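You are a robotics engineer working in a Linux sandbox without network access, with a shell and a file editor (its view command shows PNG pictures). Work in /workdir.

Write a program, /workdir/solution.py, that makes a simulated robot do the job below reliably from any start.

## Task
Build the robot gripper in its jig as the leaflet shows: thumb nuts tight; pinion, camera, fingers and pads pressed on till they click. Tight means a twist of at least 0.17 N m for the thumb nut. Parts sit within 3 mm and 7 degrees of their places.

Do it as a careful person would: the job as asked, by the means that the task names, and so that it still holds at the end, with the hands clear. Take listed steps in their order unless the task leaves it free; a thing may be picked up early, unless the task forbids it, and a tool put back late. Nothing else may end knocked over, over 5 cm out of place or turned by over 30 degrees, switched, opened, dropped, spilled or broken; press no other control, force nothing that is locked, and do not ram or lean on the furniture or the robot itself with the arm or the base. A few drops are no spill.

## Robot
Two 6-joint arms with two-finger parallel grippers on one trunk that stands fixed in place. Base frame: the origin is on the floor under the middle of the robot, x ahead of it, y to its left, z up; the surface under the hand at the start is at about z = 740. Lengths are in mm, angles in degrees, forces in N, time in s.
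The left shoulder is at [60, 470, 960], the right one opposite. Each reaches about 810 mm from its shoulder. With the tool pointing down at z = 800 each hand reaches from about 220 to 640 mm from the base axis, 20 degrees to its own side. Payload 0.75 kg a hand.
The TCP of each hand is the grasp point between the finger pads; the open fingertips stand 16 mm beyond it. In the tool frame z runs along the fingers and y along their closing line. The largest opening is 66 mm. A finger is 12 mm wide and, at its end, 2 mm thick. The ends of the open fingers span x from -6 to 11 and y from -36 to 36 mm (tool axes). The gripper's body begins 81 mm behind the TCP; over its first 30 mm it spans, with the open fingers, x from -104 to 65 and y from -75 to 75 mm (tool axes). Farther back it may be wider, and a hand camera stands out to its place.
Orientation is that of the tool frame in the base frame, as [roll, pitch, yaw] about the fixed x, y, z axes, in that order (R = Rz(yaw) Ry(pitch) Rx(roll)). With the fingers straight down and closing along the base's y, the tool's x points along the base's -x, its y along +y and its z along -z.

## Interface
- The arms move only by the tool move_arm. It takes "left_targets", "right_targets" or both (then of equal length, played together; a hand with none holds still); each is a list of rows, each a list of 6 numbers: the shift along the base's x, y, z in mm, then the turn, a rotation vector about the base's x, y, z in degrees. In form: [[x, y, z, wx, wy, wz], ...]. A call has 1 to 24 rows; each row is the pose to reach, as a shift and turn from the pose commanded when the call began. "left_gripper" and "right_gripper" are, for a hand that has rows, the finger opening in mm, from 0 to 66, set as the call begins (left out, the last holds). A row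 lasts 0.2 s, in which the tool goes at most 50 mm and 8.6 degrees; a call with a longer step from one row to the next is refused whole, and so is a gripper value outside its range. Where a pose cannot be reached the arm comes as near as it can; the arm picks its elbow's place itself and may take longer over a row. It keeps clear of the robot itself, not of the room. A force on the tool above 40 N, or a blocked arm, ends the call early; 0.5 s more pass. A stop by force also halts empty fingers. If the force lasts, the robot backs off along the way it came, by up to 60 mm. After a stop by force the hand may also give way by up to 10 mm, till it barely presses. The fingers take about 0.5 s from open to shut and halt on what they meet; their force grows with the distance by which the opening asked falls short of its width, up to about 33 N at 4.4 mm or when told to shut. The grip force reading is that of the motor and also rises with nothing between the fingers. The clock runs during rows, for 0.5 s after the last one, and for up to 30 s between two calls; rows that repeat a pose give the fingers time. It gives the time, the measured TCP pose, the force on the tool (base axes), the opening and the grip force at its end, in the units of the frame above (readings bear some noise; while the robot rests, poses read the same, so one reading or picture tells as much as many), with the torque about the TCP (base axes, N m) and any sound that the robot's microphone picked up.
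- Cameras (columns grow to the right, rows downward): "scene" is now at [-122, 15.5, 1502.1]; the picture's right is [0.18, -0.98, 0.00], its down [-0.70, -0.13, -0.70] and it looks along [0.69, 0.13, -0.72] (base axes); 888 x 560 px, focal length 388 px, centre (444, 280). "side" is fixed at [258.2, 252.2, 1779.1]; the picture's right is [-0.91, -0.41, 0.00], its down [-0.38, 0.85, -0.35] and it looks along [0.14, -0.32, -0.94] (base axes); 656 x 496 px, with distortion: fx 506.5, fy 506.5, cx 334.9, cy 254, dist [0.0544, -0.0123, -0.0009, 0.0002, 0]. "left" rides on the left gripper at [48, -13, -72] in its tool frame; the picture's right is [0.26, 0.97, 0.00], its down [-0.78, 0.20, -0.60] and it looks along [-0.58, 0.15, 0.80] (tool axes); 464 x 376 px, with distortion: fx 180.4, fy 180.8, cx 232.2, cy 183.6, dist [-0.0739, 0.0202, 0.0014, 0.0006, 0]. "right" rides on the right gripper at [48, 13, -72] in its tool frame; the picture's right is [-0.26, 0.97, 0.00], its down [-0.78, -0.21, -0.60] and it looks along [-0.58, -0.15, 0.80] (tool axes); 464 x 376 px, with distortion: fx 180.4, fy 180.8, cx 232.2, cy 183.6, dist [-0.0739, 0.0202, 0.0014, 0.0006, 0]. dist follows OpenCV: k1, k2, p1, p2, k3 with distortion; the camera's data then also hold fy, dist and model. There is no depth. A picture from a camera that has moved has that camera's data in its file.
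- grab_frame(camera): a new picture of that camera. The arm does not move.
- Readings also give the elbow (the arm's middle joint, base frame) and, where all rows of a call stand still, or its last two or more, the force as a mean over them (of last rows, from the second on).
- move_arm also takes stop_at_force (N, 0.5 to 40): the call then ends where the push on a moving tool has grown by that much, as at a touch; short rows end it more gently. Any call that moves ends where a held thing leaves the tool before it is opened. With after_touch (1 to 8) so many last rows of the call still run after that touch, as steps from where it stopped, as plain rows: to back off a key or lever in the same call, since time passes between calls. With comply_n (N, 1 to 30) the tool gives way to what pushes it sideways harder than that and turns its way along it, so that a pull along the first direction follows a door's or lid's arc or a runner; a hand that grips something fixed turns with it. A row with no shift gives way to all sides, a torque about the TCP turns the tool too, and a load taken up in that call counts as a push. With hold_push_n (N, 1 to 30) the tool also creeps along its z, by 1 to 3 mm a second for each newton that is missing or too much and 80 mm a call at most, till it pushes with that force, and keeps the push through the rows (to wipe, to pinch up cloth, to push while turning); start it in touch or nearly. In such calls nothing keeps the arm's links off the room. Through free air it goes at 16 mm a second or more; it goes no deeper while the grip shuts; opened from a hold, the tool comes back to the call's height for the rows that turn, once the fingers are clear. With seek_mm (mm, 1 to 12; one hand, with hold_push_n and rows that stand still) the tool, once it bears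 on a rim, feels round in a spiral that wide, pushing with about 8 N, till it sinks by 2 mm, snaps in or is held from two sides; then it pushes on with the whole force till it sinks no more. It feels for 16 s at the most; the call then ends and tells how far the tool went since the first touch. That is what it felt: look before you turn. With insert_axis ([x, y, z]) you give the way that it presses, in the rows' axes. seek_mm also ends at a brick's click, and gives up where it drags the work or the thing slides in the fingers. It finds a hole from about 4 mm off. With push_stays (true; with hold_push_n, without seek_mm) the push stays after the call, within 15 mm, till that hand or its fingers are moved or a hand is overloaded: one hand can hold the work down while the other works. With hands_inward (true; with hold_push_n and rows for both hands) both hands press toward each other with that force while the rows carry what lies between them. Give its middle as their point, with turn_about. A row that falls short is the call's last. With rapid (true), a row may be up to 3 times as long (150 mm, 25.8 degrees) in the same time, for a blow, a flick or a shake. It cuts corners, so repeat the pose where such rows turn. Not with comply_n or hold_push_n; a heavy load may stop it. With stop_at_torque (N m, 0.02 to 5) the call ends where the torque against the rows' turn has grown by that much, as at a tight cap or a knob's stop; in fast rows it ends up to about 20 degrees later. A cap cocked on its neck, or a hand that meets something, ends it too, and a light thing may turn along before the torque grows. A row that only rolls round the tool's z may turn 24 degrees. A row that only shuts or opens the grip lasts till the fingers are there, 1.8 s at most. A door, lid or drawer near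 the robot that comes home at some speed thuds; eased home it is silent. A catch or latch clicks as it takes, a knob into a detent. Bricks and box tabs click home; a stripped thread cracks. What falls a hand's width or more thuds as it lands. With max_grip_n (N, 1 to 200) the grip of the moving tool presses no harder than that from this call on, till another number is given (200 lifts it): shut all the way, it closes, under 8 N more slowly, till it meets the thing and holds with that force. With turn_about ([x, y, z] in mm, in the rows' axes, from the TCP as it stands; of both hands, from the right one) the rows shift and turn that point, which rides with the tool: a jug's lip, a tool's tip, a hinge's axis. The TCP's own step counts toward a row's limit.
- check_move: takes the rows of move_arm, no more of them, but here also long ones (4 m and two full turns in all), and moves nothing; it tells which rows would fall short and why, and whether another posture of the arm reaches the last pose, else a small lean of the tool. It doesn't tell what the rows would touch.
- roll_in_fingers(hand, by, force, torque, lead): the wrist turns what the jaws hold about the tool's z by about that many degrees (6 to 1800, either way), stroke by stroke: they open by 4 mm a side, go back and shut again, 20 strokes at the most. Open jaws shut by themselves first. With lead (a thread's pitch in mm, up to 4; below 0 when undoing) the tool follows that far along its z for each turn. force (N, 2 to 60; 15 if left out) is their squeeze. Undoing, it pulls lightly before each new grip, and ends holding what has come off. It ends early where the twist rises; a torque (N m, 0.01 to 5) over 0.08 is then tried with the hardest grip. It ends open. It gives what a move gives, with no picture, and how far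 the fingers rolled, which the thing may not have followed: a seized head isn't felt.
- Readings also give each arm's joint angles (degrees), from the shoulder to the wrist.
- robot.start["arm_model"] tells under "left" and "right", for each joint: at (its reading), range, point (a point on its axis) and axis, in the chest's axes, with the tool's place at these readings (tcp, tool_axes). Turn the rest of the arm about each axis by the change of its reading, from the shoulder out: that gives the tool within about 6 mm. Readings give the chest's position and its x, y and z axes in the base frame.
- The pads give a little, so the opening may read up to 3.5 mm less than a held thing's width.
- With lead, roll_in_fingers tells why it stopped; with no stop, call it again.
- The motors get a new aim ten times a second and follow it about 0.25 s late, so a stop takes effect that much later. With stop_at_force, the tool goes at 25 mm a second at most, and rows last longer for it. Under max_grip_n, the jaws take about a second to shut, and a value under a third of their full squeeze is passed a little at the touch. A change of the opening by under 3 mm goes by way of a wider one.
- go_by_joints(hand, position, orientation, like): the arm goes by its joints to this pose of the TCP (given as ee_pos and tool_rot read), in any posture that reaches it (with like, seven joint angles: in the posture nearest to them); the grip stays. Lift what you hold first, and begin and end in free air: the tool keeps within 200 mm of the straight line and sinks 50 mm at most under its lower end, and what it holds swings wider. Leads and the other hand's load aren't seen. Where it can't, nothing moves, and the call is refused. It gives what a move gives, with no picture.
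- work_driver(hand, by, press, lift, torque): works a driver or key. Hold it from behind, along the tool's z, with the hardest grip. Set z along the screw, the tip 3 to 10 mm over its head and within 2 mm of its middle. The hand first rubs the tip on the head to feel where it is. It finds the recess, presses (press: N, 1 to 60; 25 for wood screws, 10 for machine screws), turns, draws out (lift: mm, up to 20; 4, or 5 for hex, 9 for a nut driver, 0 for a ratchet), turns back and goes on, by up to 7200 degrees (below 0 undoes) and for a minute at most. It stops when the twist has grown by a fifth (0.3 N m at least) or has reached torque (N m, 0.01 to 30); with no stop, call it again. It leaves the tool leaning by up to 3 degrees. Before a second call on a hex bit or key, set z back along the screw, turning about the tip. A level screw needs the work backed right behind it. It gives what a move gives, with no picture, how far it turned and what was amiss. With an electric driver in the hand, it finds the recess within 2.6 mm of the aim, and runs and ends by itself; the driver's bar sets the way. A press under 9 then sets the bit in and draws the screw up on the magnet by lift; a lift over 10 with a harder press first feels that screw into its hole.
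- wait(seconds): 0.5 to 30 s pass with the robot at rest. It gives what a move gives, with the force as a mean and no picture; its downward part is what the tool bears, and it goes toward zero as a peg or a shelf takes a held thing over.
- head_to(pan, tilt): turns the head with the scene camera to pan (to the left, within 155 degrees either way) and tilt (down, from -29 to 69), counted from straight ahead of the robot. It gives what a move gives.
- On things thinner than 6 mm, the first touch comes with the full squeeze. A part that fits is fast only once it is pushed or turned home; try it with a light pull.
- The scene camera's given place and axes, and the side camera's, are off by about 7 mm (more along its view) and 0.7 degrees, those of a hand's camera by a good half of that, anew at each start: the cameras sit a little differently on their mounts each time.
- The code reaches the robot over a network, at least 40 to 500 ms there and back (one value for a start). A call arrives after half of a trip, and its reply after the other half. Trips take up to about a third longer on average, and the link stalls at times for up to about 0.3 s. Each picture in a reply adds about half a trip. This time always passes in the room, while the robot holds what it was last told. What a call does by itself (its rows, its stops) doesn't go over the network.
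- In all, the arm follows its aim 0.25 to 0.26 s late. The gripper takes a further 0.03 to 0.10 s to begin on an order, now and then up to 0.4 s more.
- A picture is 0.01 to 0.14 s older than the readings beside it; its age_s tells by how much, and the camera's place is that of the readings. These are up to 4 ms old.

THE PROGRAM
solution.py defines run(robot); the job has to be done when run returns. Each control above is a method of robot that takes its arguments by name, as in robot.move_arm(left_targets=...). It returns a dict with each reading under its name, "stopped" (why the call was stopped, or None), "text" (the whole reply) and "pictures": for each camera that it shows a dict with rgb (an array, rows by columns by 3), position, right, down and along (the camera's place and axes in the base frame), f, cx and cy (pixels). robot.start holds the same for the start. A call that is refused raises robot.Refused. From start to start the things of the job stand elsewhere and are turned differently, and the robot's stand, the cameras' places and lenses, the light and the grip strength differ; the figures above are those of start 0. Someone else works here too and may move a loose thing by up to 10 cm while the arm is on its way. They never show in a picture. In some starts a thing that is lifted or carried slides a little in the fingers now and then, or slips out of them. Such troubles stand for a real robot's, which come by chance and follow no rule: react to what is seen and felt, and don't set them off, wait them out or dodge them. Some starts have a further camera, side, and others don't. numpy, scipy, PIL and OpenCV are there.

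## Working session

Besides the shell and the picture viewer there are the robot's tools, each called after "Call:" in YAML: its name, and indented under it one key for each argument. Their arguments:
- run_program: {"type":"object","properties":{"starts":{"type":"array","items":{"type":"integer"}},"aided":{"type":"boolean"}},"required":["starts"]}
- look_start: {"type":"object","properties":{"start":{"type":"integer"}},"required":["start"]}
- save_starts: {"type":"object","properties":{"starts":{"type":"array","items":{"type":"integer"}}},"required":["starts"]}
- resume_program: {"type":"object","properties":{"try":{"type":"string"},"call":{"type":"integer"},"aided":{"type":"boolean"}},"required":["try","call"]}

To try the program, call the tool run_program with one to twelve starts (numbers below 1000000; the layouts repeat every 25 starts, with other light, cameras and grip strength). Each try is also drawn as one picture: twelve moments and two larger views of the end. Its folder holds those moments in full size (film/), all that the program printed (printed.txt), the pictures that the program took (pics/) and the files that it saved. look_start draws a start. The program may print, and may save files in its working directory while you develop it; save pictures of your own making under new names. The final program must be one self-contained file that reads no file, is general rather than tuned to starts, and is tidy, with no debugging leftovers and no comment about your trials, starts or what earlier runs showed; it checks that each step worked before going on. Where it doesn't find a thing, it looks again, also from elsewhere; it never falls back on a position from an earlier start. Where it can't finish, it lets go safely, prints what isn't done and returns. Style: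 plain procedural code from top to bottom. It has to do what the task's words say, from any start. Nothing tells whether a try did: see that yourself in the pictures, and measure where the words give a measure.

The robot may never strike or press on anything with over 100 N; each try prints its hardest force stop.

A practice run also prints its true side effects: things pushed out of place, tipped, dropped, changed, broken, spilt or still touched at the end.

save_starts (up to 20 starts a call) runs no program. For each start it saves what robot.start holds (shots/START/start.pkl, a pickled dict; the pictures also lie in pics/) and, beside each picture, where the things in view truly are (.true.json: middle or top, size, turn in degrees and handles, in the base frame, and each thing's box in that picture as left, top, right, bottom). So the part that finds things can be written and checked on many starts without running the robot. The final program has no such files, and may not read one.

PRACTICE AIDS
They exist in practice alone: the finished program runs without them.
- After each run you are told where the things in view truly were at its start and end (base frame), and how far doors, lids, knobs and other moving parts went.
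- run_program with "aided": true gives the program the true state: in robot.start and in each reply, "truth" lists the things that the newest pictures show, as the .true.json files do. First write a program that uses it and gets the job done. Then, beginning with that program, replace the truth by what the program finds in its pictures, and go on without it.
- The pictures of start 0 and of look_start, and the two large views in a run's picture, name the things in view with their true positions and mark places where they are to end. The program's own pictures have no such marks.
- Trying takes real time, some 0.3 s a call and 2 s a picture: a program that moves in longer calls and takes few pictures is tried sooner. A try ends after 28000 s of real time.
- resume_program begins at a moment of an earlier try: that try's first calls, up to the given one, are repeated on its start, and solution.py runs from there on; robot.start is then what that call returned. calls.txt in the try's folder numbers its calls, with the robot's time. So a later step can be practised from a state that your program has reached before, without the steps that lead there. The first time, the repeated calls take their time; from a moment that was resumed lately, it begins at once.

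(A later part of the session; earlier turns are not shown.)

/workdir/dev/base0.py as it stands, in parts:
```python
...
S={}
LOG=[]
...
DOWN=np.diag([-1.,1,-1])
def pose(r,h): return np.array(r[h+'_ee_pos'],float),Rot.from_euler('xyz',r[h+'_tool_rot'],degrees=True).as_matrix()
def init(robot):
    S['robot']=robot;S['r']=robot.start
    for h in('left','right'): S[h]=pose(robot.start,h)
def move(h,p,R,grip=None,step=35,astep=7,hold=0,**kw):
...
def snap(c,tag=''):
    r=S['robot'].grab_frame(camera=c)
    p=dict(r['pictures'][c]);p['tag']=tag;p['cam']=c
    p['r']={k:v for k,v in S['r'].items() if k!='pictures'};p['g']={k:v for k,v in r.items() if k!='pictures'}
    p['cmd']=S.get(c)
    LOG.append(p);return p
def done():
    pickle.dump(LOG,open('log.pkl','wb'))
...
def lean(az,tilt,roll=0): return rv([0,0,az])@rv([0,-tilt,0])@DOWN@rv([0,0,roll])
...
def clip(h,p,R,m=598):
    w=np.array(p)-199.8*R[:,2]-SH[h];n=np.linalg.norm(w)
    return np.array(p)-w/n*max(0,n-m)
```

View /workdir/dev/leaflet.png

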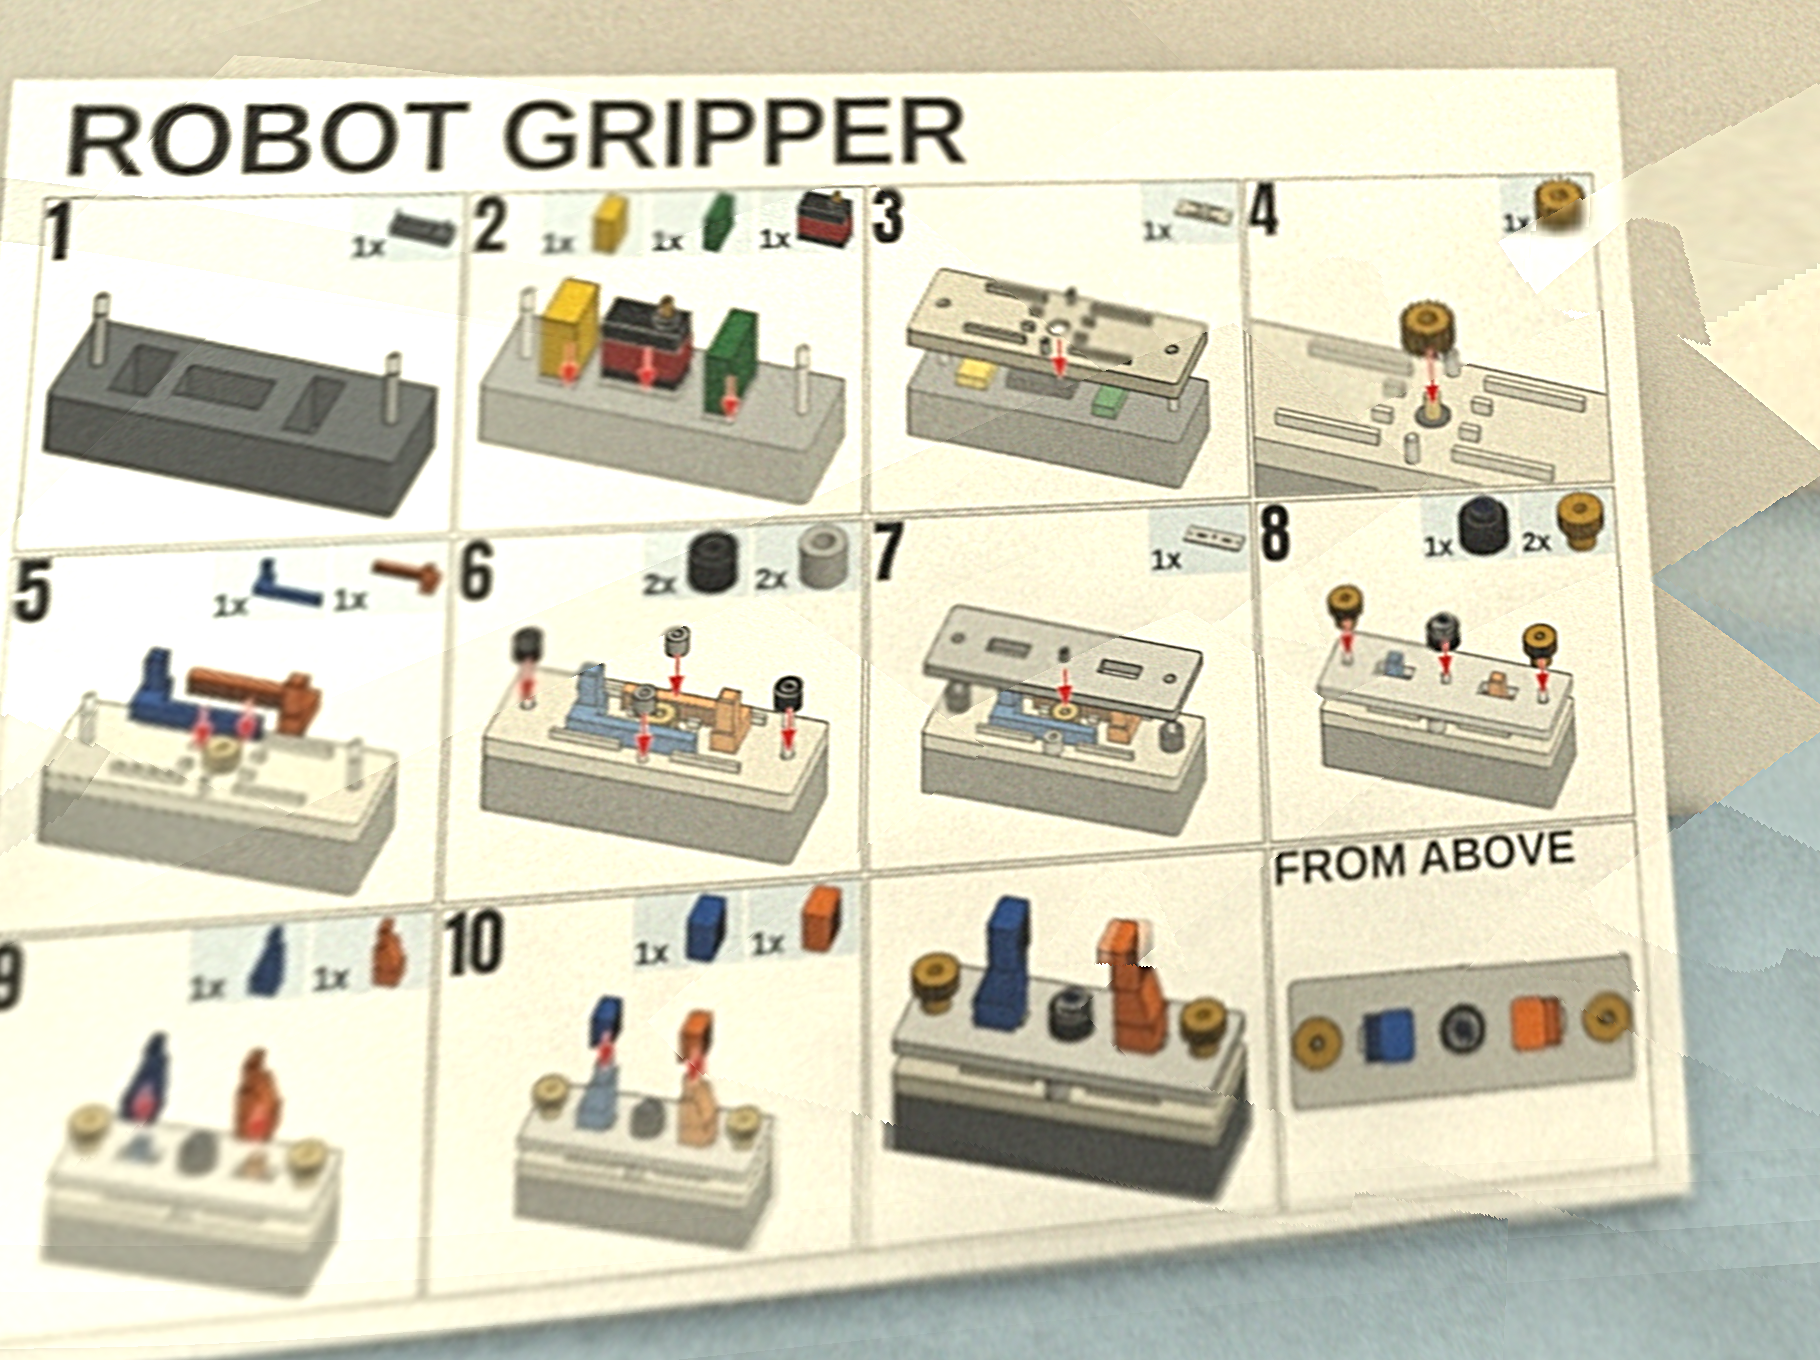

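```bash
cd /workdir; cat > dev/kin0.py <<'E'
import numpy as np
from scipy.spatial.transform import Rotation as Rot
SH={'left':np.array([60,470,960.]),'right':np.array([60,-470,960.])}
UP=np.hypot(300,59.55);BEND=np.arctan2(59.55,300);FORE=300.;TOOL=199.744
def Rz(a): c,s=np.cos(a),np.sin(a);return np.array([[c,-s,0],[s,c,0],[0,0,1.]])
def Ry(a): c,s=np.cos(a),np.sin(a);return np.array([[c,0,s],[0,1,0],[-s,0,c]])
def fk(h,q,jac=False):
    q=np.radians(q);A=Rz(q[0]);e=SH[h]+A@Ry(q[1]+BEND)[:,2]*UP;B=A@Ry(q[1]+q[2]);w=e+B[:,2]*FORE
    C=B@Rz(q[3]);R=C@Ry(q[4])@Rz(q[5]);p=w+R[:,2]*TOOL
    if not jac:return p,R
    ax=np.array([[0,0,1],A[:,1],A[:,1],B[:,2],C[:,1],R[:,2]]);o=np.array([SH[h],SH[h],e,w,w,w])
    return np.vstack([np.cross(ax,p-o).T,ax.T])
def ik(h,p,R):
    w=p-R[:,2]*TOOL-SH[h];d=np.linalg.norm(w)
    if d>UP+FORE:return None
    a=np.arctan2(w[1],w[0]);b=np.arccos((d*d-UP*UP-FORE*FORE)/(2*UP*FORE))
    s=np.arctan2(np.hypot(w[0],w[1]),w[2])-np.arctan2(FORE*np.sin(b),UP+FORE*np.cos(b))
    M=(Rz(a)@Ry(s+b)).T@R
    return np.degrees([a,s-BEND,b+BEND,np.arctan2(M[1,2],M[0,2]),np.arccos(M[2,2]),np.arctan2(M[2,1],-M[2,0])])
E
cat dev/base0.py dev/kin0.py > solution.py; cat >> solution.py <<'E'
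def rec(h,tag):
    LOG.append({'tag':tag,'cam':h,'cmd':S[h],'r':{k:v for k,v in S['r'].items() if k not in('pictures','truth')},'wall':time.time()})
def run(robot):
    init(robot)
    move('left',[330,400,1000],DOWN)
    h='right'
    R=lean(42,40)
    move(h,[480,-90,920],R)
    r=robot.go_by_joints(hand=h,position=[490,-80,850],orientation=Rot.from_matrix(R).as_euler('xyz',degrees=True).tolist());print(r['text']);S['r']=r;S[h]=(np.array([490,-80,850.]),R);rec(h,'gbj')
    q0=ik(h,*S[h]);print(q0)
    for i in range(3):
        S['r']=robot.wait(seconds=1);rec(h,'wait')
    snap(h,'a')
    amp=np.array([.15,.15,.15,.4,.3,.4])
    for k in [1,2,3,4,5,6,7,8,8,8,7,6,5,4,3,2,1,0,-1,-2,-3,-4,-4,-4,-2,0,2,4,4]:
        move(h,*fk(h,q0+amp*k*[1,1,-1,1,1,1]));rec(h,'step');
        if k%2==0:snap(h,'b')
    for i in range(3):
        S['r']=robot.wait(seconds=3);rec(h,'wait')
    for az in (0,20,45,70,90):
        for p,t in (([520,-90,850],45),([490,-60,830],45),([510,-110,880],25)):
            R=lean(az,t);move(h,clip(h,p,R),R,hold=2);rec(h,'big');snap(h,'jig')
    move(h,[400,-200,900],lean(0,0))
    for g in (66,50,35,20,10,0):
        move(h,*S[h],grip=g,hold=3);snap(h,'fing')
    done()
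E
```

```text
(no output)
```

Call:
run_program:
  starts: [0,1,2,4]
  aided: true

```text
start 0: the program ran to its end; ended at 94 s after 101 calls; force stops 0; side effects: none; picture: runs/005_start0/film.png
truly, at the start (base frame, mm): servo motor middle [377.0, 68.0, 767.0], turned -83.0 degrees; motor controller middle [520.0, 135.0, 760.0], turned -89.0 degrees; battery pack middle [360.0, 146.0, 760.0], turned -128.0 degrees; guide deck middle [544.0, 254.0, 751.0], turned -102.0 degrees; slotted cover middle [648.0, 208.0, 748.0], turned -83.0 degrees; orange rack bar middle [442.0, -244.0, 757.0], turned -125.0 degrees; steel roller middle [619.0, -246.0, 745.0], turned -91.0 degrees; cover spacer middle [559.0, -368.0, 746.0], turned -110.0 degrees; blue rack bar middle [362.0, -370.0, 757.0], turned -91.0 degrees; steel roller middle [448.0, -162.0, 745.0], turned -55.0 degrees; cover spacer middle [532.0, -406.0, 746.0], turned -93.0 degrees; brass pinion middle [473.0, 346.0, 745.0], turned -97.0 degrees; thumb nut middle [687.0, -183.0, 751.0], turned -85.0 degrees; thumb nut middle [556.0, -302.0, 751.0], turned -81.0 degrees; palm camera middle [685.0, -251.0, 749.0], turned -121.0 degrees; orange finger middle [577.0, -246.0, 770.0], turned -80.0 degrees
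truly, at the end (base frame, mm): servo motor middle [377.0, 68.0, 767.0], turned -83.0 degrees; motor controller middle [520.0, 135.0, 760.0], turned -89.0 degrees; battery pack middle [360.0, 146.0, 760.0], turned -128.0 degrees; guide deck middle [544.0, 254.0, 751.0], turned -102.0 degrees; slotted cover middle [648.0, 208.0, 748.0], turned -83.0 degrees; orange rack bar middle [442.0, -244.0, 757.0], turned -125.0 degrees; steel roller middle [619.0, -246.0, 745.0], turned -91.0 degrees; cover spacer middle [559.0, -368.0, 746.0], turned -110.0 degrees; blue rack bar middle [362.0, -370.0, 757.0], turned -91.0 degrees; steel roller middle [448.0, -162.0, 745.0], turned -55.0 degrees; cover spacer middle [532.0, -406.0, 746.0], turned -93.0 degrees; brass pinion middle [473.0, 346.0, 745.0], turned -97.0 degrees; thumb nut middle [687.0, -183.0, 751.0], turned -85.0 degrees; thumb nut middle [556.0, -302.0, 751.0], turned -81.0 degrees; palm camera middle [685.0, -251.0, 749.0], turned -121.0 degrees; orange finger middle [577.0, -246.0, 770.0], turned -80.0 degrees
.7, -2.0, -2.2] None 36.8
move right [487.2 -77.6 847.6] err [ -4.   -5.5 -14.7] [-1.2  1.2 -0.1] F [-3.8, -3.0, -0.2] None 37.9
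move right [484.3 -75.1 845.1] err [ -2.9  -4.5 -10.6] [-0.9  0.9  0. ] F [-6.5, -6.1, 0.8] None 38.9
move right [484.3 -75.1 845.1] err [ -2.9  -4.3 -10.5] [-0.9  0.8 -0.1] F [-5.0, -4.5, 0.8] None 40.0
move right [520. -90. 850.] err [-3.  -3.9 -8.8] [-0.9  0.8 -0.1] F [-5.8, -8.2, 3.2] None 53.3
move right [490. -60. 830.] err [-4.5 -3.  -8.5] [-0.9  0.8  0.2] F [-4.9, -9.2, 3.9] None 55.0
move right [ 510. -110.  880.] err [ -5.5  -6.2 -23.9] [-1.8  2.  -0.1] F [1.2, 0.7, -5.6] None 56.8
move right [520. -90. 850.] err [ -3.2  -3.8 -19.5] [-1.6  1.5 -0.2] F [7.1, 8.2, -5.2] None 59.1
move right [490. -60. 830.] err [-4.  -1.7 -7. ] [-0.6  0.7  0. ] F [-1.5, -3.7, 3.8] None 60.7
move right [ 510. -110.  880.] err [ -6.2  -6.1 -25.4] [-1.9  1.9 -0.4] F [3.8, 4.6, -5.8] None 62.5
move right [520. -90. 850.] err [-1.9 -0.6 -7.7] [-0.4  0.8  0.1] F [2.1, 0.6, 3.0] None 64.8
move right [490. -60. 830.] err [-2.1 -0.8 -3.9] [-0.3  0.5  0.2] F [0.8, -0.4, 3.4] None 66.5
move right [ 510. -110.  880.] err [ -4.7  -4.8 -24.5] [-1.4  2.  -0.2] F [1.1, 1.4, -5.6] None 68.3
move right [520. -90. 850.] err [-0.9 -2.1 -4.1] [-0.5  0.3 -0.2] F [-0.3, 1.2, 3.0] None 70.6
move right [490. -60. 830.] err [-1.8 -0.2 -3.4] [-0.4  0.5  0.1] F [0.0, 0.5, 3.7] None 72.2
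move right [ 510. -110.  880.] err [ -6.2  -4.2 -24.6] [-1.5  2.2 -0. ] F [2.2, 1.3, -5.4] None 74.1
move right [520. -90. 850.] err [-4.1 -3.  -8.3] [-0.9  0.6 -0.1] F [-10.5, -5.5, 3.0] None 76.3
move right [490. -60. 830.] err [-3.5 -1.3 -4.3] [-0.5  0.5  0.3] F [1.3, 0.3, 3.5] None 78.0
move right [ 510. -110.  880.] err [ -5.1  -4.6 -24.8] [-1.7  2.3  0.2] F [1.0, 1.6, -5.3] None 79.8
move right [ 400. -200.  900.] err [ -0.2  -1.8 -14.6] [-0.8  1.3  0.2] F [9.6, 7.5, -3.0] None 83.5
move right [ 400. -200.  900.] err [ -0.5  -2.  -14.4] [-0.8  1.4  0.2] F [8.3, 6.4, -3.4] None 84.9
move right [ 400. -200.  900.] err [ -1.3  -2.8 -13.9] [-1.1  1.5  0.1] F [5.4, 3.7, -2.9] None 86.6
move right [ 400. -200.  900.] err [ -1.7  -2.6 -13.6] [-1.   1.6  0. ] F [4.8, 4.5, -3.3] None 88.4
move right [ 400. -200.  900.] err [ -1.7  -2.4 -13.4] [-1.1  1.4 -0.1] F [4.8, 3.7, -3.3] None 90.3
move right [ 400. -200.  900.] err [ -2.   -2.2 -13.5] [-1.   1.5 -0.1] F [6.8, 4.7, -3.0] None 92.1
move right [ 400. -200.  900.] err [ -1.9  -3.  -12.8] [-1.2  1.5 -0.2] F [2.9, 1.4, -3.7] None 94.0

start 1: the program ran to its end; ended at 87 s after 101 calls; force stops 0; side effects: none; picture: runs/005_start1/film.png
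truly, at the start (base frame, mm): servo motor middle [459.0, 154.0, 767.0], turned -80.0 degrees; motor controller middle [384.0, 152.0, 760.0], turned -71.0 degrees; battery pack middle [309.0, 188.0, 760.0], turned -101.0 degrees; guide deck middle [527.0, 198.0, 751.0], turned -93.0 degrees; slotted cover middle [653.0, 160.0, 748.0], turned -69.0 degrees; orange rack bar middle [316.0, -152.0, 757.0], turned -106.0 degrees; steel roller middle [404.0, -128.0, 745.0], turned -89.0 degrees; cover spacer middle [477.0, -328.0, 746.0], turned -84.0 degrees; blue rack bar middle [324.0, -309.0, 757.0], turned -101.0 degrees; steel roller middle [422.0, -299.0, 745.0], turned -93.0 degrees; cover spacer middle [498.0, -275.0, 746.0], turned -98.0 degrees; brass pinion middle [563.0, 360.0, 745.0], turned -77.0 degrees; thumb nut middle [683.0, -184.0, 751.0], turned -116.0 degrees; thumb nut middle [712.0, -237.0, 751.0], turned -86.0 degrees; palm camera middle [557.0, -267.0, 749.0], turned -96.0 degrees; orange finger middle [600.0, -257.0, 770.0], turned -102.0 degrees
truly, at the end (base frame, mm): servo motor middle [459.0, 154.0, 767.0], turned -80.0 degrees; motor controller middle [384.0, 152.0, 760.0], turned -71.0 degrees; battery pack middle [309.0, 188.0, 760.0], turned -101.0 degrees; guide deck middle [527.0, 198.0, 751.0], turned -93.0 degrees; slotted cover middle [653.0, 160.0, 748.0], turned -69.0 degrees; orange rack bar middle [316.0, -152.0, 757.0], turned -106.0 degrees; steel roller middle [404.0, -128.0, 745.0], turned -89.0 degrees; cover spacer middle [477.0, -328.0, 746.0], turned -84.0 degrees; blue rack bar middle [324.0, -309.0, 757.0], turned -101.0 degrees; steel roller middle [422.0, -299.0, 745.0], turned -93.0 degrees; cover spacer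 middle [498.0, -275.0, 746.0], turned -98.0 degrees; brass pinion middle [563.0, 360.0, 745.0], turned -77.0 degrees; thumb nut middle [683.0, -184.0, 751.0], turned -116.0 degrees; thumb nut middle [712.0, -237.0, 751.0], turned -86.0 degrees; palm camera middle [557.0, -267.0, 749.0], turned -96.0 degrees; orange finger middle [600.0, -257.0, 770.0], turned -102.0 degrees
2.8] None 33.2
move right [487.2 -77.6 847.6] err [ -4.2  -5.1 -15. ] [-1.3  1.3  0.1] F [-4.2, -5.6, -1.6] None 34.2
move right [484.3 -75.1 845.1] err [ -4.   -5.7 -12.6] [-1.3  0.9  0.2] F [-7.9, -6.6, -0.3] None 35.1
move right [484.3 -75.1 845.1] err [ -3.9  -5.6 -12.4] [-1.2  0.8  0.2] F [-7.1, -6.4, 0.5] None 36.0
move right [520. -90. 850.] err [-3.2 -5.1 -9.6] [-0.9  1.  -0. ] F [-6.9, -10.1, 2.9] None 48.9
move right [490. -60. 830.] err [-5.1 -3.7 -9.4] [-0.9  0.9  0.2] F [-7.2, -10.1, 2.1] None 50.4
move right [ 510. -110.  880.] err [ -4.7  -6.7 -26.1] [-2.   2.  -0.3] F [0.6, -0.1, -7.0] None 52.1
move right [520. -90. 850.] err [ -2.1  -3.1 -16.8] [-1.4  1.3 -0.3] F [7.2, 7.5, -3.3] None 54.2
move right [490. -60. 830.] err [-3.4 -2.  -6.2] [-0.5  0.8 -0. ] F [-2.3, -4.0, 3.0] None 55.7
move right [ 510. -110.  880.] err [ -5.7  -6.3 -25.4] [-1.9  2.3 -0. ] F [-0.8, -0.7, -6.1] None 57.4
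move right [520. -90. 850.] err [-1.8  0.1 -5.2] [-0.3  0.5  0.1] F [3.5, 2.3, 3.4] None 59.5
move right [490. -60. 830.] err [-2.1  0.7 -4.3] [-0.3  0.5  0.2] F [1.9, 0.6, 3.8] None 61.0
move right [ 510. -110.  880.] err [ -5.2  -4.4 -22.4] [-1.6  2.2 -0.1] F [-2.0, -2.4, -4.4] None 62.7
move right [520. -90. 850.] err [-1.5  0.1 -4.8] [-0.4  0.2 -0. ] F [-1.5, 0.3, 2.4] None 64.7
move right [490. -60. 830.] err [-2.5  0.1 -5.2] [-0.3  0.3  0.4] F [2.6, 2.4, 3.0] None 66.2
move right [ 510. -110.  880.] err [ -6.2  -4.6 -25.3] [-1.5  2.3 -0.1] F [-1.7, -0.4, -5.9] None 67.9
move right [520. -90. 850.] err [-4.7 -1.9 -9.5] [-0.8  0.9  0.2] F [-13.5, -4.9, 3.4] None 70.0
move right [490. -60. 830.] err [-2.7 -0.4 -4.5] [-0.3  0.4  0.4] F [1.9, 1.8, 2.2] None 71.5
move right [ 510. -110.  880.] err [ -6.4  -3.  -26.2] [-1.3  2.5  0.1] F [-0.9, 0.1, -6.1] None 73.2
move right [ 400. -200.  900.] err [ -0.6  -0.9 -13.3] [-0.8  1.2 -0.1] F [10.5, 8.6, -2.6] None 76.7
move right [ 400. -200.  900.] err [ -1.1  -1.2 -13.2] [-0.8  1.3 -0.1] F [9.7, 7.2, -3.4] None 78.0
move right [ 400. -200.  900.] err [ -1.6  -1.6 -13.3] [-1.   1.5 -0.1] F [5.7, 4.9, -3.8] None 79.7
move right [ 400. -200.  900.] err [ -2.3  -1.4 -12.9] [-1.2  1.3 -0.2] F [6.4, 4.3, -3.3] None 81.4
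move right [ 400. -200.  900.] err [ -2.5  -1.4 -12.8] [-1.2  1.3 -0.2] F [8.2, 7.9, -2.5] None 83.1
move right [ 400. -200.  900.] err [ -2.8  -1.3 -12.7] [-1.1  1.4 -0.2] F [8.8, 7.2, -2.3] None 84.8
move right [ 400. -200.  900.] err [ -3.   -1.4 -13. ] [-1.   1.4 -0.2] F [6.6, 5.7, -2.2] None 86.5

start 2: the program ran to its end; ended at 93 s after 101 calls; force stops 0; side effects: none; picture: runs/005_start2/film.png
truly, at the start (base frame, mm): servo motor middle [414.0, 158.0, 767.0], turned -106.0 degrees; motor controller middle [397.0, 218.0, 760.0], turned -85.0 degrees; battery pack middle [346.0, 275.0, 760.0], turned -74.0 degrees; guide deck middle [522.0, 162.0, 751.0], turned -87.0 degrees; slotted cover middle [660.0, 248.0, 748.0], turned -108.0 degrees; orange rack bar middle [316.0, -204.0, 757.0], turned -62.0 degrees; steel roller middle [417.0, -122.0, 745.0], turned -59.0 degrees; cover spacer middle [634.0, -319.0, 746.0], turned -77.0 degrees; blue rack bar middle [453.0, -366.0, 757.0], turned -111.0 degrees; steel roller middle [453.0, -212.0, 745.0], turned -79.0 degrees; cover spacer middle [510.0, -418.0, 746.0], turned -115.0 degrees; brass pinion middle [562.0, 316.0, 745.0], turned -110.0 degrees; thumb nut middle [667.0, -127.0, 751.0], turned -58.0 degrees; thumb nut middle [557.0, -254.0, 751.0], turned -67.0 degrees; palm camera middle [619.0, -220.0, 749.0], turned -106.0 degrees; orange finger middle [579.0, -385.0, 770.0], turned -92.0 degrees
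truly, at the end (base frame, mm): servo motor middle [414.0, 158.0, 767.0], turned -106.0 degrees; motor controller middle [397.0, 218.0, 760.0], turned -85.0 degrees; battery pack middle [346.0, 275.0, 760.0], turned -74.0 degrees; guide deck middle [522.0, 162.0, 751.0], turned -87.0 degrees; slotted cover middle [660.0, 248.0, 748.0], turned -108.0 degrees; orange rack bar middle [316.0, -204.0, 757.0], turned -62.0 degrees; steel roller middle [417.0, -122.0, 745.0], turned -59.0 degrees; cover spacer middle [634.0, -319.0, 746.0], turned -77.0 degrees; blue rack bar middle [453.0, -366.0, 757.0], turned -111.0 degrees; steel roller middle [453.0, -212.0, 745.0], turned -79.0 degrees; cover spacer middle [510.0, -418.0, 746.0], turned -115.0 degrees; brass pinion middle [562.0, 316.0, 745.0], turned -110.0 degrees; thumb nut middle [667.0, -127.0, 751.0], turned -58.0 degrees; thumb nut middle [557.0, -254.0, 751.0], turned -67.0 degrees; palm camera middle [619.0, -220.0, 749.0], turned -106.0 degrees; orange finger middle [579.0, -385.0, 770.0], turned -92.0 degrees
8, -2.6] None 35.8
move right [487.2 -77.6 847.6] err [ -4.8  -3.4 -15.3] [-1.1  1.   0. ] F [-3.6, -2.4, -1.8] None 36.9
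move right [484.3 -75.1 845.1] err [ -2.7  -4.4 -11.8] [-0.8  0.8  0.2] F [-5.7, -5.1, 1.5] None 37.9
move right [484.3 -75.1 845.1] err [ -2.8  -4.1 -11.6] [-0.8  0.9  0. ] F [-5.1, -4.9, -0.1] None 39.0
move right [520. -90. 850.] err [ -2.9  -4.3 -10.7] [-0.7  0.9  0.1] F [-6.7, -7.8, 2.9] None 52.2
move right [490. -60. 830.] err [-3.8 -3.1 -9.3] [-0.7  0.8  0.4] F [-5.1, -9.1, 3.7] None 53.8
move right [ 510. -110.  880.] err [ -4.8  -4.1 -24.3] [-1.7  1.9 -0.3] F [0.5, 0.4, -4.6] None 55.6
move right [520. -90. 850.] err [ -3.1  -3.3 -18.3] [-1.4  1.3 -0.1] F [6.6, 7.1, -3.2] None 57.9
move right [490. -60. 830.] err [-3.5 -1.2 -5.8] [-0.2  0.5  0.1] F [1.0, 0.5, 3.2] None 59.5
move right [ 510. -110.  880.] err [ -4.7  -6.  -23.2] [-1.9  1.9 -0.3] F [-0.4, 0.0, -6.5] None 61.3
move right [520. -90. 850.] err [-2.2 -0.2 -6.9] [-0.4  0.6  0.2] F [1.9, 0.4, 1.9] None 63.7
move right [490. -60. 830.] err [-3.4 -0.4 -6.2] [-0.4  0.4  0.3] F [-0.6, -0.8, 3.8] None 65.3
move right [ 510. -110.  880.] err [ -7.1  -3.1 -24.7] [-1.3  2.2 -0.1] F [1.2, 0.9, -6.4] None 67.1
move right [520. -90. 850.] err [-4.  -2.3 -6.8] [-0.4  0.6  0. ] F [-2.4, -0.8, 2.7] None 69.3
move right [490. -60. 830.] err [-4.4 -1.6 -4.6] [-0.3  0.6  0.3] F [1.8, 0.5, 3.4] None 70.9
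move right [ 510. -110.  880.] err [ -5.   -4.1 -23.7] [-1.3  2.2  0.3] F [-0.6, -0.1, -5.4] None 72.8
move right [520. -90. 850.] err [-3.4 -2.1 -9. ] [-0.8  0.6  0.1] F [-11.0, -5.8, 3.1] None 75.0
move right [490. -60. 830.] err [-3.5 -1.9 -8.4] [-0.7  0.7  0.3] F [4.3, 1.6, 1.7] None 76.6
move right [ 510. -110.  880.] err [ -5.8  -2.5 -27.5] [-1.7  2.4 -0. ] F [4.8, 2.2, -6.0] None 78.4
move right [ 400. -200.  900.] err [ -0.8  -1.9 -12.4] [-1.   1.1  0. ] F [7.8, 5.5, -3.5] None 82.0
move right [ 400. -200.  900.] err [ -1.7  -2.2 -12.2] [-1.2  1.3  0.1] F [8.5, 6.2, -2.8] None 83.5
move right [ 400. -200.  900.] err [ -2.2  -1.9 -12.1] [-1.   1.4  0.1] F [9.3, 6.7, -1.1] None 85.3
move right [ 400. -200.  900.] err [ -2.2  -2.1 -12. ] [-1.1  1.4  0.1] F [5.8, 4.4, -3.1] None 87.1
move right [ 400. -200.  900.] err [ -2.2  -2.1 -11.8] [-1.1  1.3  0.1] F [8.0, 6.8, -1.9] None 88.7
move right [ 400. -200.  900.] err [ -2.5  -2.3 -11.5] [-1.1  1.4  0.1] F [8.9, 6.8, -1.8] None 90.5
move right [ 400. -200.  900.] err [ -3.1  -2.6 -11.8] [-1.2  1.5  0.1] F [0.3, 0.9, -4.5] None 92.3

start 4: the program ran to its end; ended at 94 s after 101 calls; force stops 0; side effects: none; picture: runs/005_start4/film.png
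truly, at the start (base frame, mm): servo motor middle [457.0, 126.0, 767.0], turned -106.0 degrees; motor controller middle [397.0, 169.0, 760.0], turned -116.0 degrees; battery pack middle [368.0, 274.0, 760.0], turned -82.0 degrees; guide deck middle [524.0, 155.0, 751.0], turned -90.0 degrees; slotted cover middle [669.0, 223.0, 748.0], turned -129.0 degrees; orange rack bar middle [433.0, -240.0, 757.0], turned -94.0 degrees; steel roller middle [559.0, -258.0, 745.0], turned -103.0 degrees; cover spacer middle [639.0, -367.0, 746.0], turned -85.0 degrees; blue rack bar middle [369.0, -382.0, 757.0], turned -105.0 degrees; steel roller middle [381.0, -216.0, 745.0], turned -89.0 degrees; cover spacer middle [423.0, -405.0, 746.0], turned -58.0 degrees; brass pinion middle [510.0, 281.0, 745.0], turned -123.0 degrees; thumb nut middle [658.0, -177.0, 751.0], turned -106.0 degrees; thumb nut middle [605.0, -290.0, 751.0], turned -125.0 degrees; palm camera middle [653.0, -223.0, 749.0], turned -95.0 degrees; orange finger middle [598.0, -352.0, 770.0], turned -127.0 degrees
truly, at the end (base frame, mm): servo motor middle [457.0, 126.0, 767.0], turned -106.0 degrees; motor controller middle [397.0, 169.0, 760.0], turned -116.0 degrees; battery pack middle [368.0, 274.0, 760.0], turned -82.0 degrees; guide deck middle [524.0, 155.0, 751.0], turned -90.0 degrees; slotted cover middle [669.0, 223.0, 748.0], turned -129.0 degrees; orange rack bar middle [433.0, -240.0, 757.0], turned -94.0 degrees; steel roller middle [559.0, -258.0, 745.0], turned -103.0 degrees; cover spacer middle [639.0, -367.0, 746.0], turned -85.0 degrees; blue rack bar middle [369.0, -382.0, 757.0], turned -105.0 degrees; steel roller middle [381.0, -216.0, 745.0], turned -89.0 degrees; cover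 spacer middle [423.0, -405.0, 746.0], turned -58.0 degrees; brass pinion middle [510.0, 281.0, 745.0], turned -123.0 degrees; thumb nut middle [658.0, -177.0, 751.0], turned -106.0 degrees; thumb nut middle [605.0, -290.0, 751.0], turned -125.0 degrees; palm camera middle [653.0, -223.0, 749.0], turned -95.0 degrees; orange finger middle [598.0, -352.0, 770.0], turned -127.0 degrees
4, -2.8] None 36.5
move right [487.2 -77.6 847.6] err [ -3.7  -4.5 -13.9] [-1.1  1.1 -0.2] F [-3.1, -4.6, 0.3] None 37.5
move right [484.3 -75.1 845.1] err [ -3.4  -4.7 -11.4] [-0.9  1.  -0.1] F [-7.5, -7.3, 1.1] None 38.6
move right [484.3 -75.1 845.1] err [ -3.4  -4.4 -11.2] [-0.9  1.1 -0.2] F [-7.0, -4.9, 0.4] None 39.6
move right [520. -90. 850.] err [-3.  -5.6 -9.6] [-0.8  0.9 -0.1] F [-6.3, -8.9, 2.0] None 53.0
move right [490. -60. 830.] err [-2.7 -3.3 -9.4] [-0.9  0.9  0.1] F [-6.3, -9.6, 3.1] None 54.6
move right [ 510. -110.  880.] err [ -3.9  -7.2 -25.2] [-1.9  1.8 -0.2] F [-0.6, 0.4, -7.0] None 56.5
move right [520. -90. 850.] err [ -1.9  -4.8 -16.6] [-1.2  1.2 -0.3] F [7.5, 8.6, -3.3] None 58.7
move right [490. -60. 830.] err [-2.6 -3.1 -7.7] [-0.5  0.7  0.2] F [-3.3, -5.1, 3.4] None 60.3
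move right [ 510. -110.  880.] err [ -4.6  -2.6 -23.4] [-1.8  2.1 -0.1] F [-2.5, -2.2, -5.8] None 62.1
move right [520. -90. 850.] err [-2.   1.2 -6.7] [-0.6  0.8  0.1] F [3.1, 1.1, 2.8] None 64.4
move right [490. -60. 830.] err [-0.4  1.8 -4.8] [-0.3  0.5  0.1] F [3.3, 0.4, 3.3] None 66.1
move right [ 510. -110.  880.] err [ -6.8  -5.  -26.8] [-1.4  2.2 -0.1] F [-0.3, -0.4, -6.7] None 67.9
move right [520. -90. 850.] err [-1.5 -0.5 -5.4] [-0.5  0.3 -0.2] F [-0.3, -0.2, 2.6] None 70.1
move right [490. -60. 830.] err [-2.  -0.4 -2.3] [-0.4  0.4  0. ] F [2.5, 2.1, 3.0] None 71.8
move right [ 510. -110.  880.] err [ -7.2  -3.6 -23.2] [-1.6  2.3  0.3] F [0.2, 0.3, -6.8] None 73.7
move right [520. -90. 850.] err [-4.3 -2.1 -9.5] [-0.9  0.6  0. ] F [-11.8, -5.3, 2.6] None 75.9
move right [490. -60. 830.] err [-2.1  0.5 -4.3] [-0.5  0.4  0.5] F [2.3, 0.7, 4.2] None 77.6
move right [ 510. -110.  880.] err [ -7.8  -2.2 -25.5] [-1.4  2.3  0.1] F [-0.8, 0.2, -6.5] None 79.4
move right [ 400. -200.  900.] err [ -0.8  -1.2 -13.2] [-0.9  1.3  0. ] F [10.8, 7.4, -2.1] None 83.1
move right [ 400. -200.  900.] err [ -1.3  -1.3 -13.2] [-1.   1.4  0. ] F [9.5, 6.8, -3.3] None 84.5
move right [ 400. -200.  900.] err [ -2.6  -1.6 -13.3] [-1.   1.5  0. ] F [10.2, 7.9, -1.9] None 86.3
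move right [ 400. -200.  900.] err [ -2.8  -2.1 -13.1] [-0.9  1.3  0. ] F [7.7, 6.7, -1.8] None 88.2
move right [ 400. -200.  900.] err [ -3.7  -2.9 -12.7] [-1.1  1.5 -0.1] F [0.3, 1.2, -3.5] None 90.0
move right [ 400. -200.  900.] err [ -2.9  -2.9 -12.6] [-1.1  1.3 -0.1] F [6.7, 4.7, -1.1] None 91.8
move right [ 400. -200.  900.] err [ -3.1  -2.7 -12.4] [-1.   1.3 -0.1] F [6.8, 4.9, -0.9] None 93.7
```

```bash
cd /workdir; cat > /tmp/a.py <<'E'
import pickle,numpy as np,cv2,sys
sys.path.insert(0,'dev')
from kin0 import *
from base0 import pose
np.set_printoptions(precision=2,suppress=True,linewidth=200)
for s in (0,1,2,4):
    L=pickle.load(open(f'runs/005_start{s}/log.pkl','rb'))
    W=[l['wall'] for l in L if 'wall' in l];print(s,W[0]%10000,W[-1]%10000)
    E=[];T=[]
    for l in L:
        if 'wall' not in l:continue
        h='right';r=l['r'];q=ik(h,*pose(r,h));qc=ik(h,*l['cmd']);ja=np.delete(r[h+'_joint angles'],2)
        tau=fk(h,q,True).T@np.r_[np.array(r[h+'_force'])/1000,r[h+'_ft_torque']]
        if l['tag']=='gbj':q0=qc;print(q-ja)
        if s==0 and l['tag']!='big':print(l['tag'],qc-q0,q-q0,tau)
        E.append(q-qc);T.append(tau)
    E=np.array(E);T=np.array(T)
    print([np.polyfit(np.radians(E[:,j]),T[:,j],1) for j in range(6)],E.min(0),E.max(0))
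L=pickle.load(open(f'runs/005_start0/log.pkl','rb'))
ims=[l['rgb'] for l in L if l['tag'] in('jig','fing')];ims=ims[:2]+ims[6:8]+ims[12:14]+ims[15:]
cv2.imwrite('/tmp/m.png',np.vstack([np.hstack(ims[i*4:i*4+4]) for i in range(3)])[...,::-1])
E
python3 /tmp/a.py; grep -v '^\(move\|left_\|right_\|chest\)' runs/005_start0/printed.txt
```

```text
0 4806.213194131851 4851.93598484993
[-0.03  0.01  0.09  0.23 -0.1  -0.21]
gbj [0. 0. 0. 0. 0. 0.] [-0.09  0.22  0.98  0.86  0.1  -0.83] [-0.62  0.1   2.45  0.04  1.33  0.09]
wait [0. 0. 0. 0. 0. 0.] [-0.05  0.31  0.74  0.17  0.15 -0.2 ] [-0.53 -0.21  2.32 -0.    1.05  0.03]
wait [0. 0. 0. 0. 0. 0.] [-0.05  0.33  0.7   0.16  0.17 -0.2 ] [-0.66 -0.36  1.92 -0.04  0.85  0.01]
wait [0. 0. 0. 0. 0. 0.] [-0.06  0.36  0.64  0.19  0.19 -0.22] [-0.23 -0.53  1.41  0.06  0.63  0.07]
step [ 0.15  0.15 -0.15  0.4   0.3   0.4 ] [-0.04  0.43  0.76  0.54  0.11  0.07] [-0.01 -0.46  1.97 -0.05  0.9  -0.05]
step [ 0.3  0.3 -0.3  0.8  0.6  0.8] [0.12 0.61 0.65 0.19 0.12 1.4 ] [-0.37 -0.36  1.81  0.02  0.82  0.05]
step [ 0.45  0.45 -0.45  1.2   0.9   1.2 ] [ 0.2   0.69  0.53  2.26  0.73 -0.06] [ 0.34 -0.57  1.93 -0.03  0.88 -0.05]
step [ 0.6  0.6 -0.6  1.6  1.2  1.6] [0.5  0.79 0.47 1.36 0.85 2.  ] [-0.33 -0.52  1.39  0.04  0.62  0.06]
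step [ 0.75  0.75 -0.75  2.    1.5   2.  ] [0.59 0.91 0.17 2.23 1.39 1.57] [ 0.03 -0.27  2.24 -0.09  1.05 -0.08]
step [ 0.9  0.9 -0.9  2.4  1.8  2.4] [0.6  1.09 0.02 3.61 1.59 0.98] [ 0.12 -0.62  2.01 -0.07  0.97 -0.07]
step [ 1.05  1.05 -1.05  2.8   2.1   2.8 ] [ 1.07  1.33 -0.36  2.55  2.18  2.98] [-0.37 -0.14  2.12 -0.08  0.97 -0.03]
step [ 1.2  1.2 -1.2  3.2  2.4  3.2] [ 1.2   1.42 -0.51  2.04  2.68  4.42] [-0.32 -0.09  2.46  0.01  1.15  0.05]
step [ 1.2  1.2 -1.2  3.2  2.4  3.2] [ 1.18  1.45 -0.57  2.29  2.71  4.09] [-0.65 -0.93  1.76 -0.01  0.87  0.05]
step [ 1.2  1.2 -1.2  3.2  2.4  3.2] [ 1.19  1.46 -0.59  2.27  2.72  4.12] [-0.01  0.28  2.41  0.06  1.08  0.06]
step [ 1.05  1.05 -1.05  2.8   2.1   2.8 ] [ 1.2   1.44 -0.55  2.13  2.33  3.81] [ 0.19 -0.39  0.94  0.06  0.66  0.05]
step [ 0.9  0.9 -0.9  2.4  1.8  2.4] [ 1.06  1.46 -0.54  2.72  1.97  2.3 ] [ 0.32 -1.12 -0.01 -0.08  0.24 -0.1 ]
step [ 0.75  0.75 -0.75  2.    1.5   2.  ] [ 1.02  1.51 -0.58  1.17  1.73  3.11] [-0.06 -1.38 -1.55 -0.04 -0.52 -0.03]
step [ 0.6  0.6 -0.6  1.6  1.2  1.6] [ 0.7   1.51 -0.46  2.42  1.25  0.91] [ 0.42 -1.17 -2.   -0.03 -0.74 -0.07]
step [ 0.45  0.45 -0.45  1.2   0.9   1.2 ] [ 0.7   1.48 -0.44  0.34  1.3   2.45] [-0.42 -0.27 -0.8   0.04 -0.35  0.07]
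step [ 0.3  0.3 -0.3  0.8  0.6  0.8] [ 0.5   1.45 -0.21  0.79  1.03  0.82] [-0.24 -0.4  -1.97  0.04 -0.8   0.06]
step [ 0.15  0.15 -0.15  0.4   0.3   0.4 ] [ 0.41  1.53 -0.16 -0.43  0.63  1.22] [ 0.36  0.28 -1.57  0.   -0.66 -0.02]
step [ 0.  0.  0. -0. -0.  0.] [ 0.3   1.45  0.36 -1.46 -0.    1.73] [-0.07  0.95 -1.93  0.08 -0.93  0.08]
step [-0.15 -0.15  0.15 -0.4  -0.3  -0.4 ] [ 0.11  1.46  0.29 -0.61  0.04 -0.1 ] [-0.    1.47 -1.17  0.02 -0.63  0.02]
step [-0.3 -0.3  0.3 -0.8 -0.6 -0.8] [-0.16  1.41  0.7  -0.92 -0.62 -0.47] [ 0.66  1.68 -0.78  0.03 -0.64 -0.01]
step [-0.45 -0.45  0.45 -1.2  -0.9  -1.2 ] [-0.35  1.37  0.75 -1.38 -0.56 -1.04] [ 0.05  2.17 -0.78 -0.02 -0.55 -0.01]
step [-0.6 -0.6  0.6 -1.6 -1.2 -1.6] [-0.58  1.39  0.73 -0.87 -0.91 -2.41] [ 0.41  2.02 -1.96 -0.02 -1.01 -0.05]
step [-0.6 -0.6  0.6 -1.6 -1.2 -1.6] [-0.59  1.36  0.75 -0.67 -0.88 -2.53] [ 0.71  1.92 -1.44 -0.02 -0.82 -0.07]
step [-0.6 -0.6  0.6 -1.6 -1.2 -1.6] [-0.61  1.34  0.74 -0.62 -0.85 -2.59] [ 0.02  2.63 -0.62 -0.1  -0.51 -0.09]
step [-0.3 -0.3  0.3 -0.8 -0.6 -0.8] [-0.49  1.31  0.74 -1.65 -0.28 -0.19] [-0.18  2.19  1.25  0.06  0.29  0.06]
step [ 0.  0.  0. -0. -0.  0.] [-0.21  1.25  0.82 -0.26 -0.37 -0.3 ] [-0.59  1.39  1.31 -0.03  0.45  0.01]
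step [ 0.3  0.3 -0.3  0.8  0.6  0.8] [0.17 1.25 0.54 0.7  0.49 0.8 ] [ 0.25  0.56  1.57 -0.06  0.62 -0.07]
step [ 0.6  0.6 -0.6  1.6  1.2  1.6] [0.46 1.26 0.02 1.72 1.24 1.32] [-0.01  0.49  2.59 -0.04  1.14 -0.03]
step [ 0.6  0.6 -0.6  1.6  1.2  1.6] [0.51 1.25 0.06 1.35 1.11 1.79] [ 0.08  0.27  1.9  -0.04  0.85 -0.04]
wait [ 0.6  0.6 -0.6  1.6  1.2  1.6] [ 0.53  1.29 -0.06  1.3   1.19  1.86] [ 0.34 -0.2   0.93 -0.02  0.43 -0.04]
wait [ 0.6  0.6 -0.6  1.6  1.2  1.6] [ 0.55  1.32 -0.14  1.25  1.24  1.92] [ 0.31 -0.34  0.71 -0.01  0.33 -0.03]
wait [ 0.6  0.6 -0.6  1.6  1.2  1.6] [ 0.56  1.35 -0.2   1.23  1.27  1.95] [-0.2  -0.64  0.41 -0.04  0.24 -0.02]
[array([-1.53, -0.05]), array([105.29,  -1.4 ]), array([190.62,  -1.33]), array([-1.19,  0.01]), array([-57.83,   0.3 ]), array([ 0.93, -0.  ])] [-0.3   0.11 -0.05 -1.46 -0.48 -2.35] [0.3  2.16 1.37 2.28 0.43 1.73]
1 4807.362357854843 4850.315437793732
[ 0.07  0.03  0.06 -0.1  -0.09  0.14]
[array([64.31, -0.04]), array([89.4 , -1.06]), array([266.25,  -1.86]), array([1.62, 0.02]), array([-69.15,   0.42]), array([0.45, 0.01])] [-0.26  0.18 -0.23 -1.16 -0.54 -1.46] [0.24 2.19 1.19 1.48 0.52 1.13]
2 4804.420596837997 4850.136045455933
[ 0.04  0.02  0.05 -0.04 -0.07  0.16]
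[array([ 2.8 , -0.06]), array([93.11, -1.32]), array([212.61,  -1.44]), array([-1.78,  0.01]), array([-83.64,   0.23]), array([2.59, 0.  ])] [-0.34  0.04 -0.4  -0.94 -0.54 -1.75] [0.32 2.46 1.08 1.65 0.92 1.24]
4 4804.513252496719 4849.644722700119
[-0.02  0.03 -0.06  0.07  0.04  0.02]
[array([-16.79,  -0.1 ]), array([103.12,  -1.3 ]), array([168.06,  -0.68]), array([-1.72,  0.01]), array([-55.63,   0.44]), array([ 1.55, -0.01])] [-0.39  0.05 -0.68 -2.38 -0.66 -1.2 ] [0.43 2.31 1.39 1.13 0.7  2.48]
time_s: 6.1
head pan, tilt: [10.4, 45.8]
[42.2661652  32.38310991 94.11510191 -0.7327303  13.50315636  0.91637257]
```

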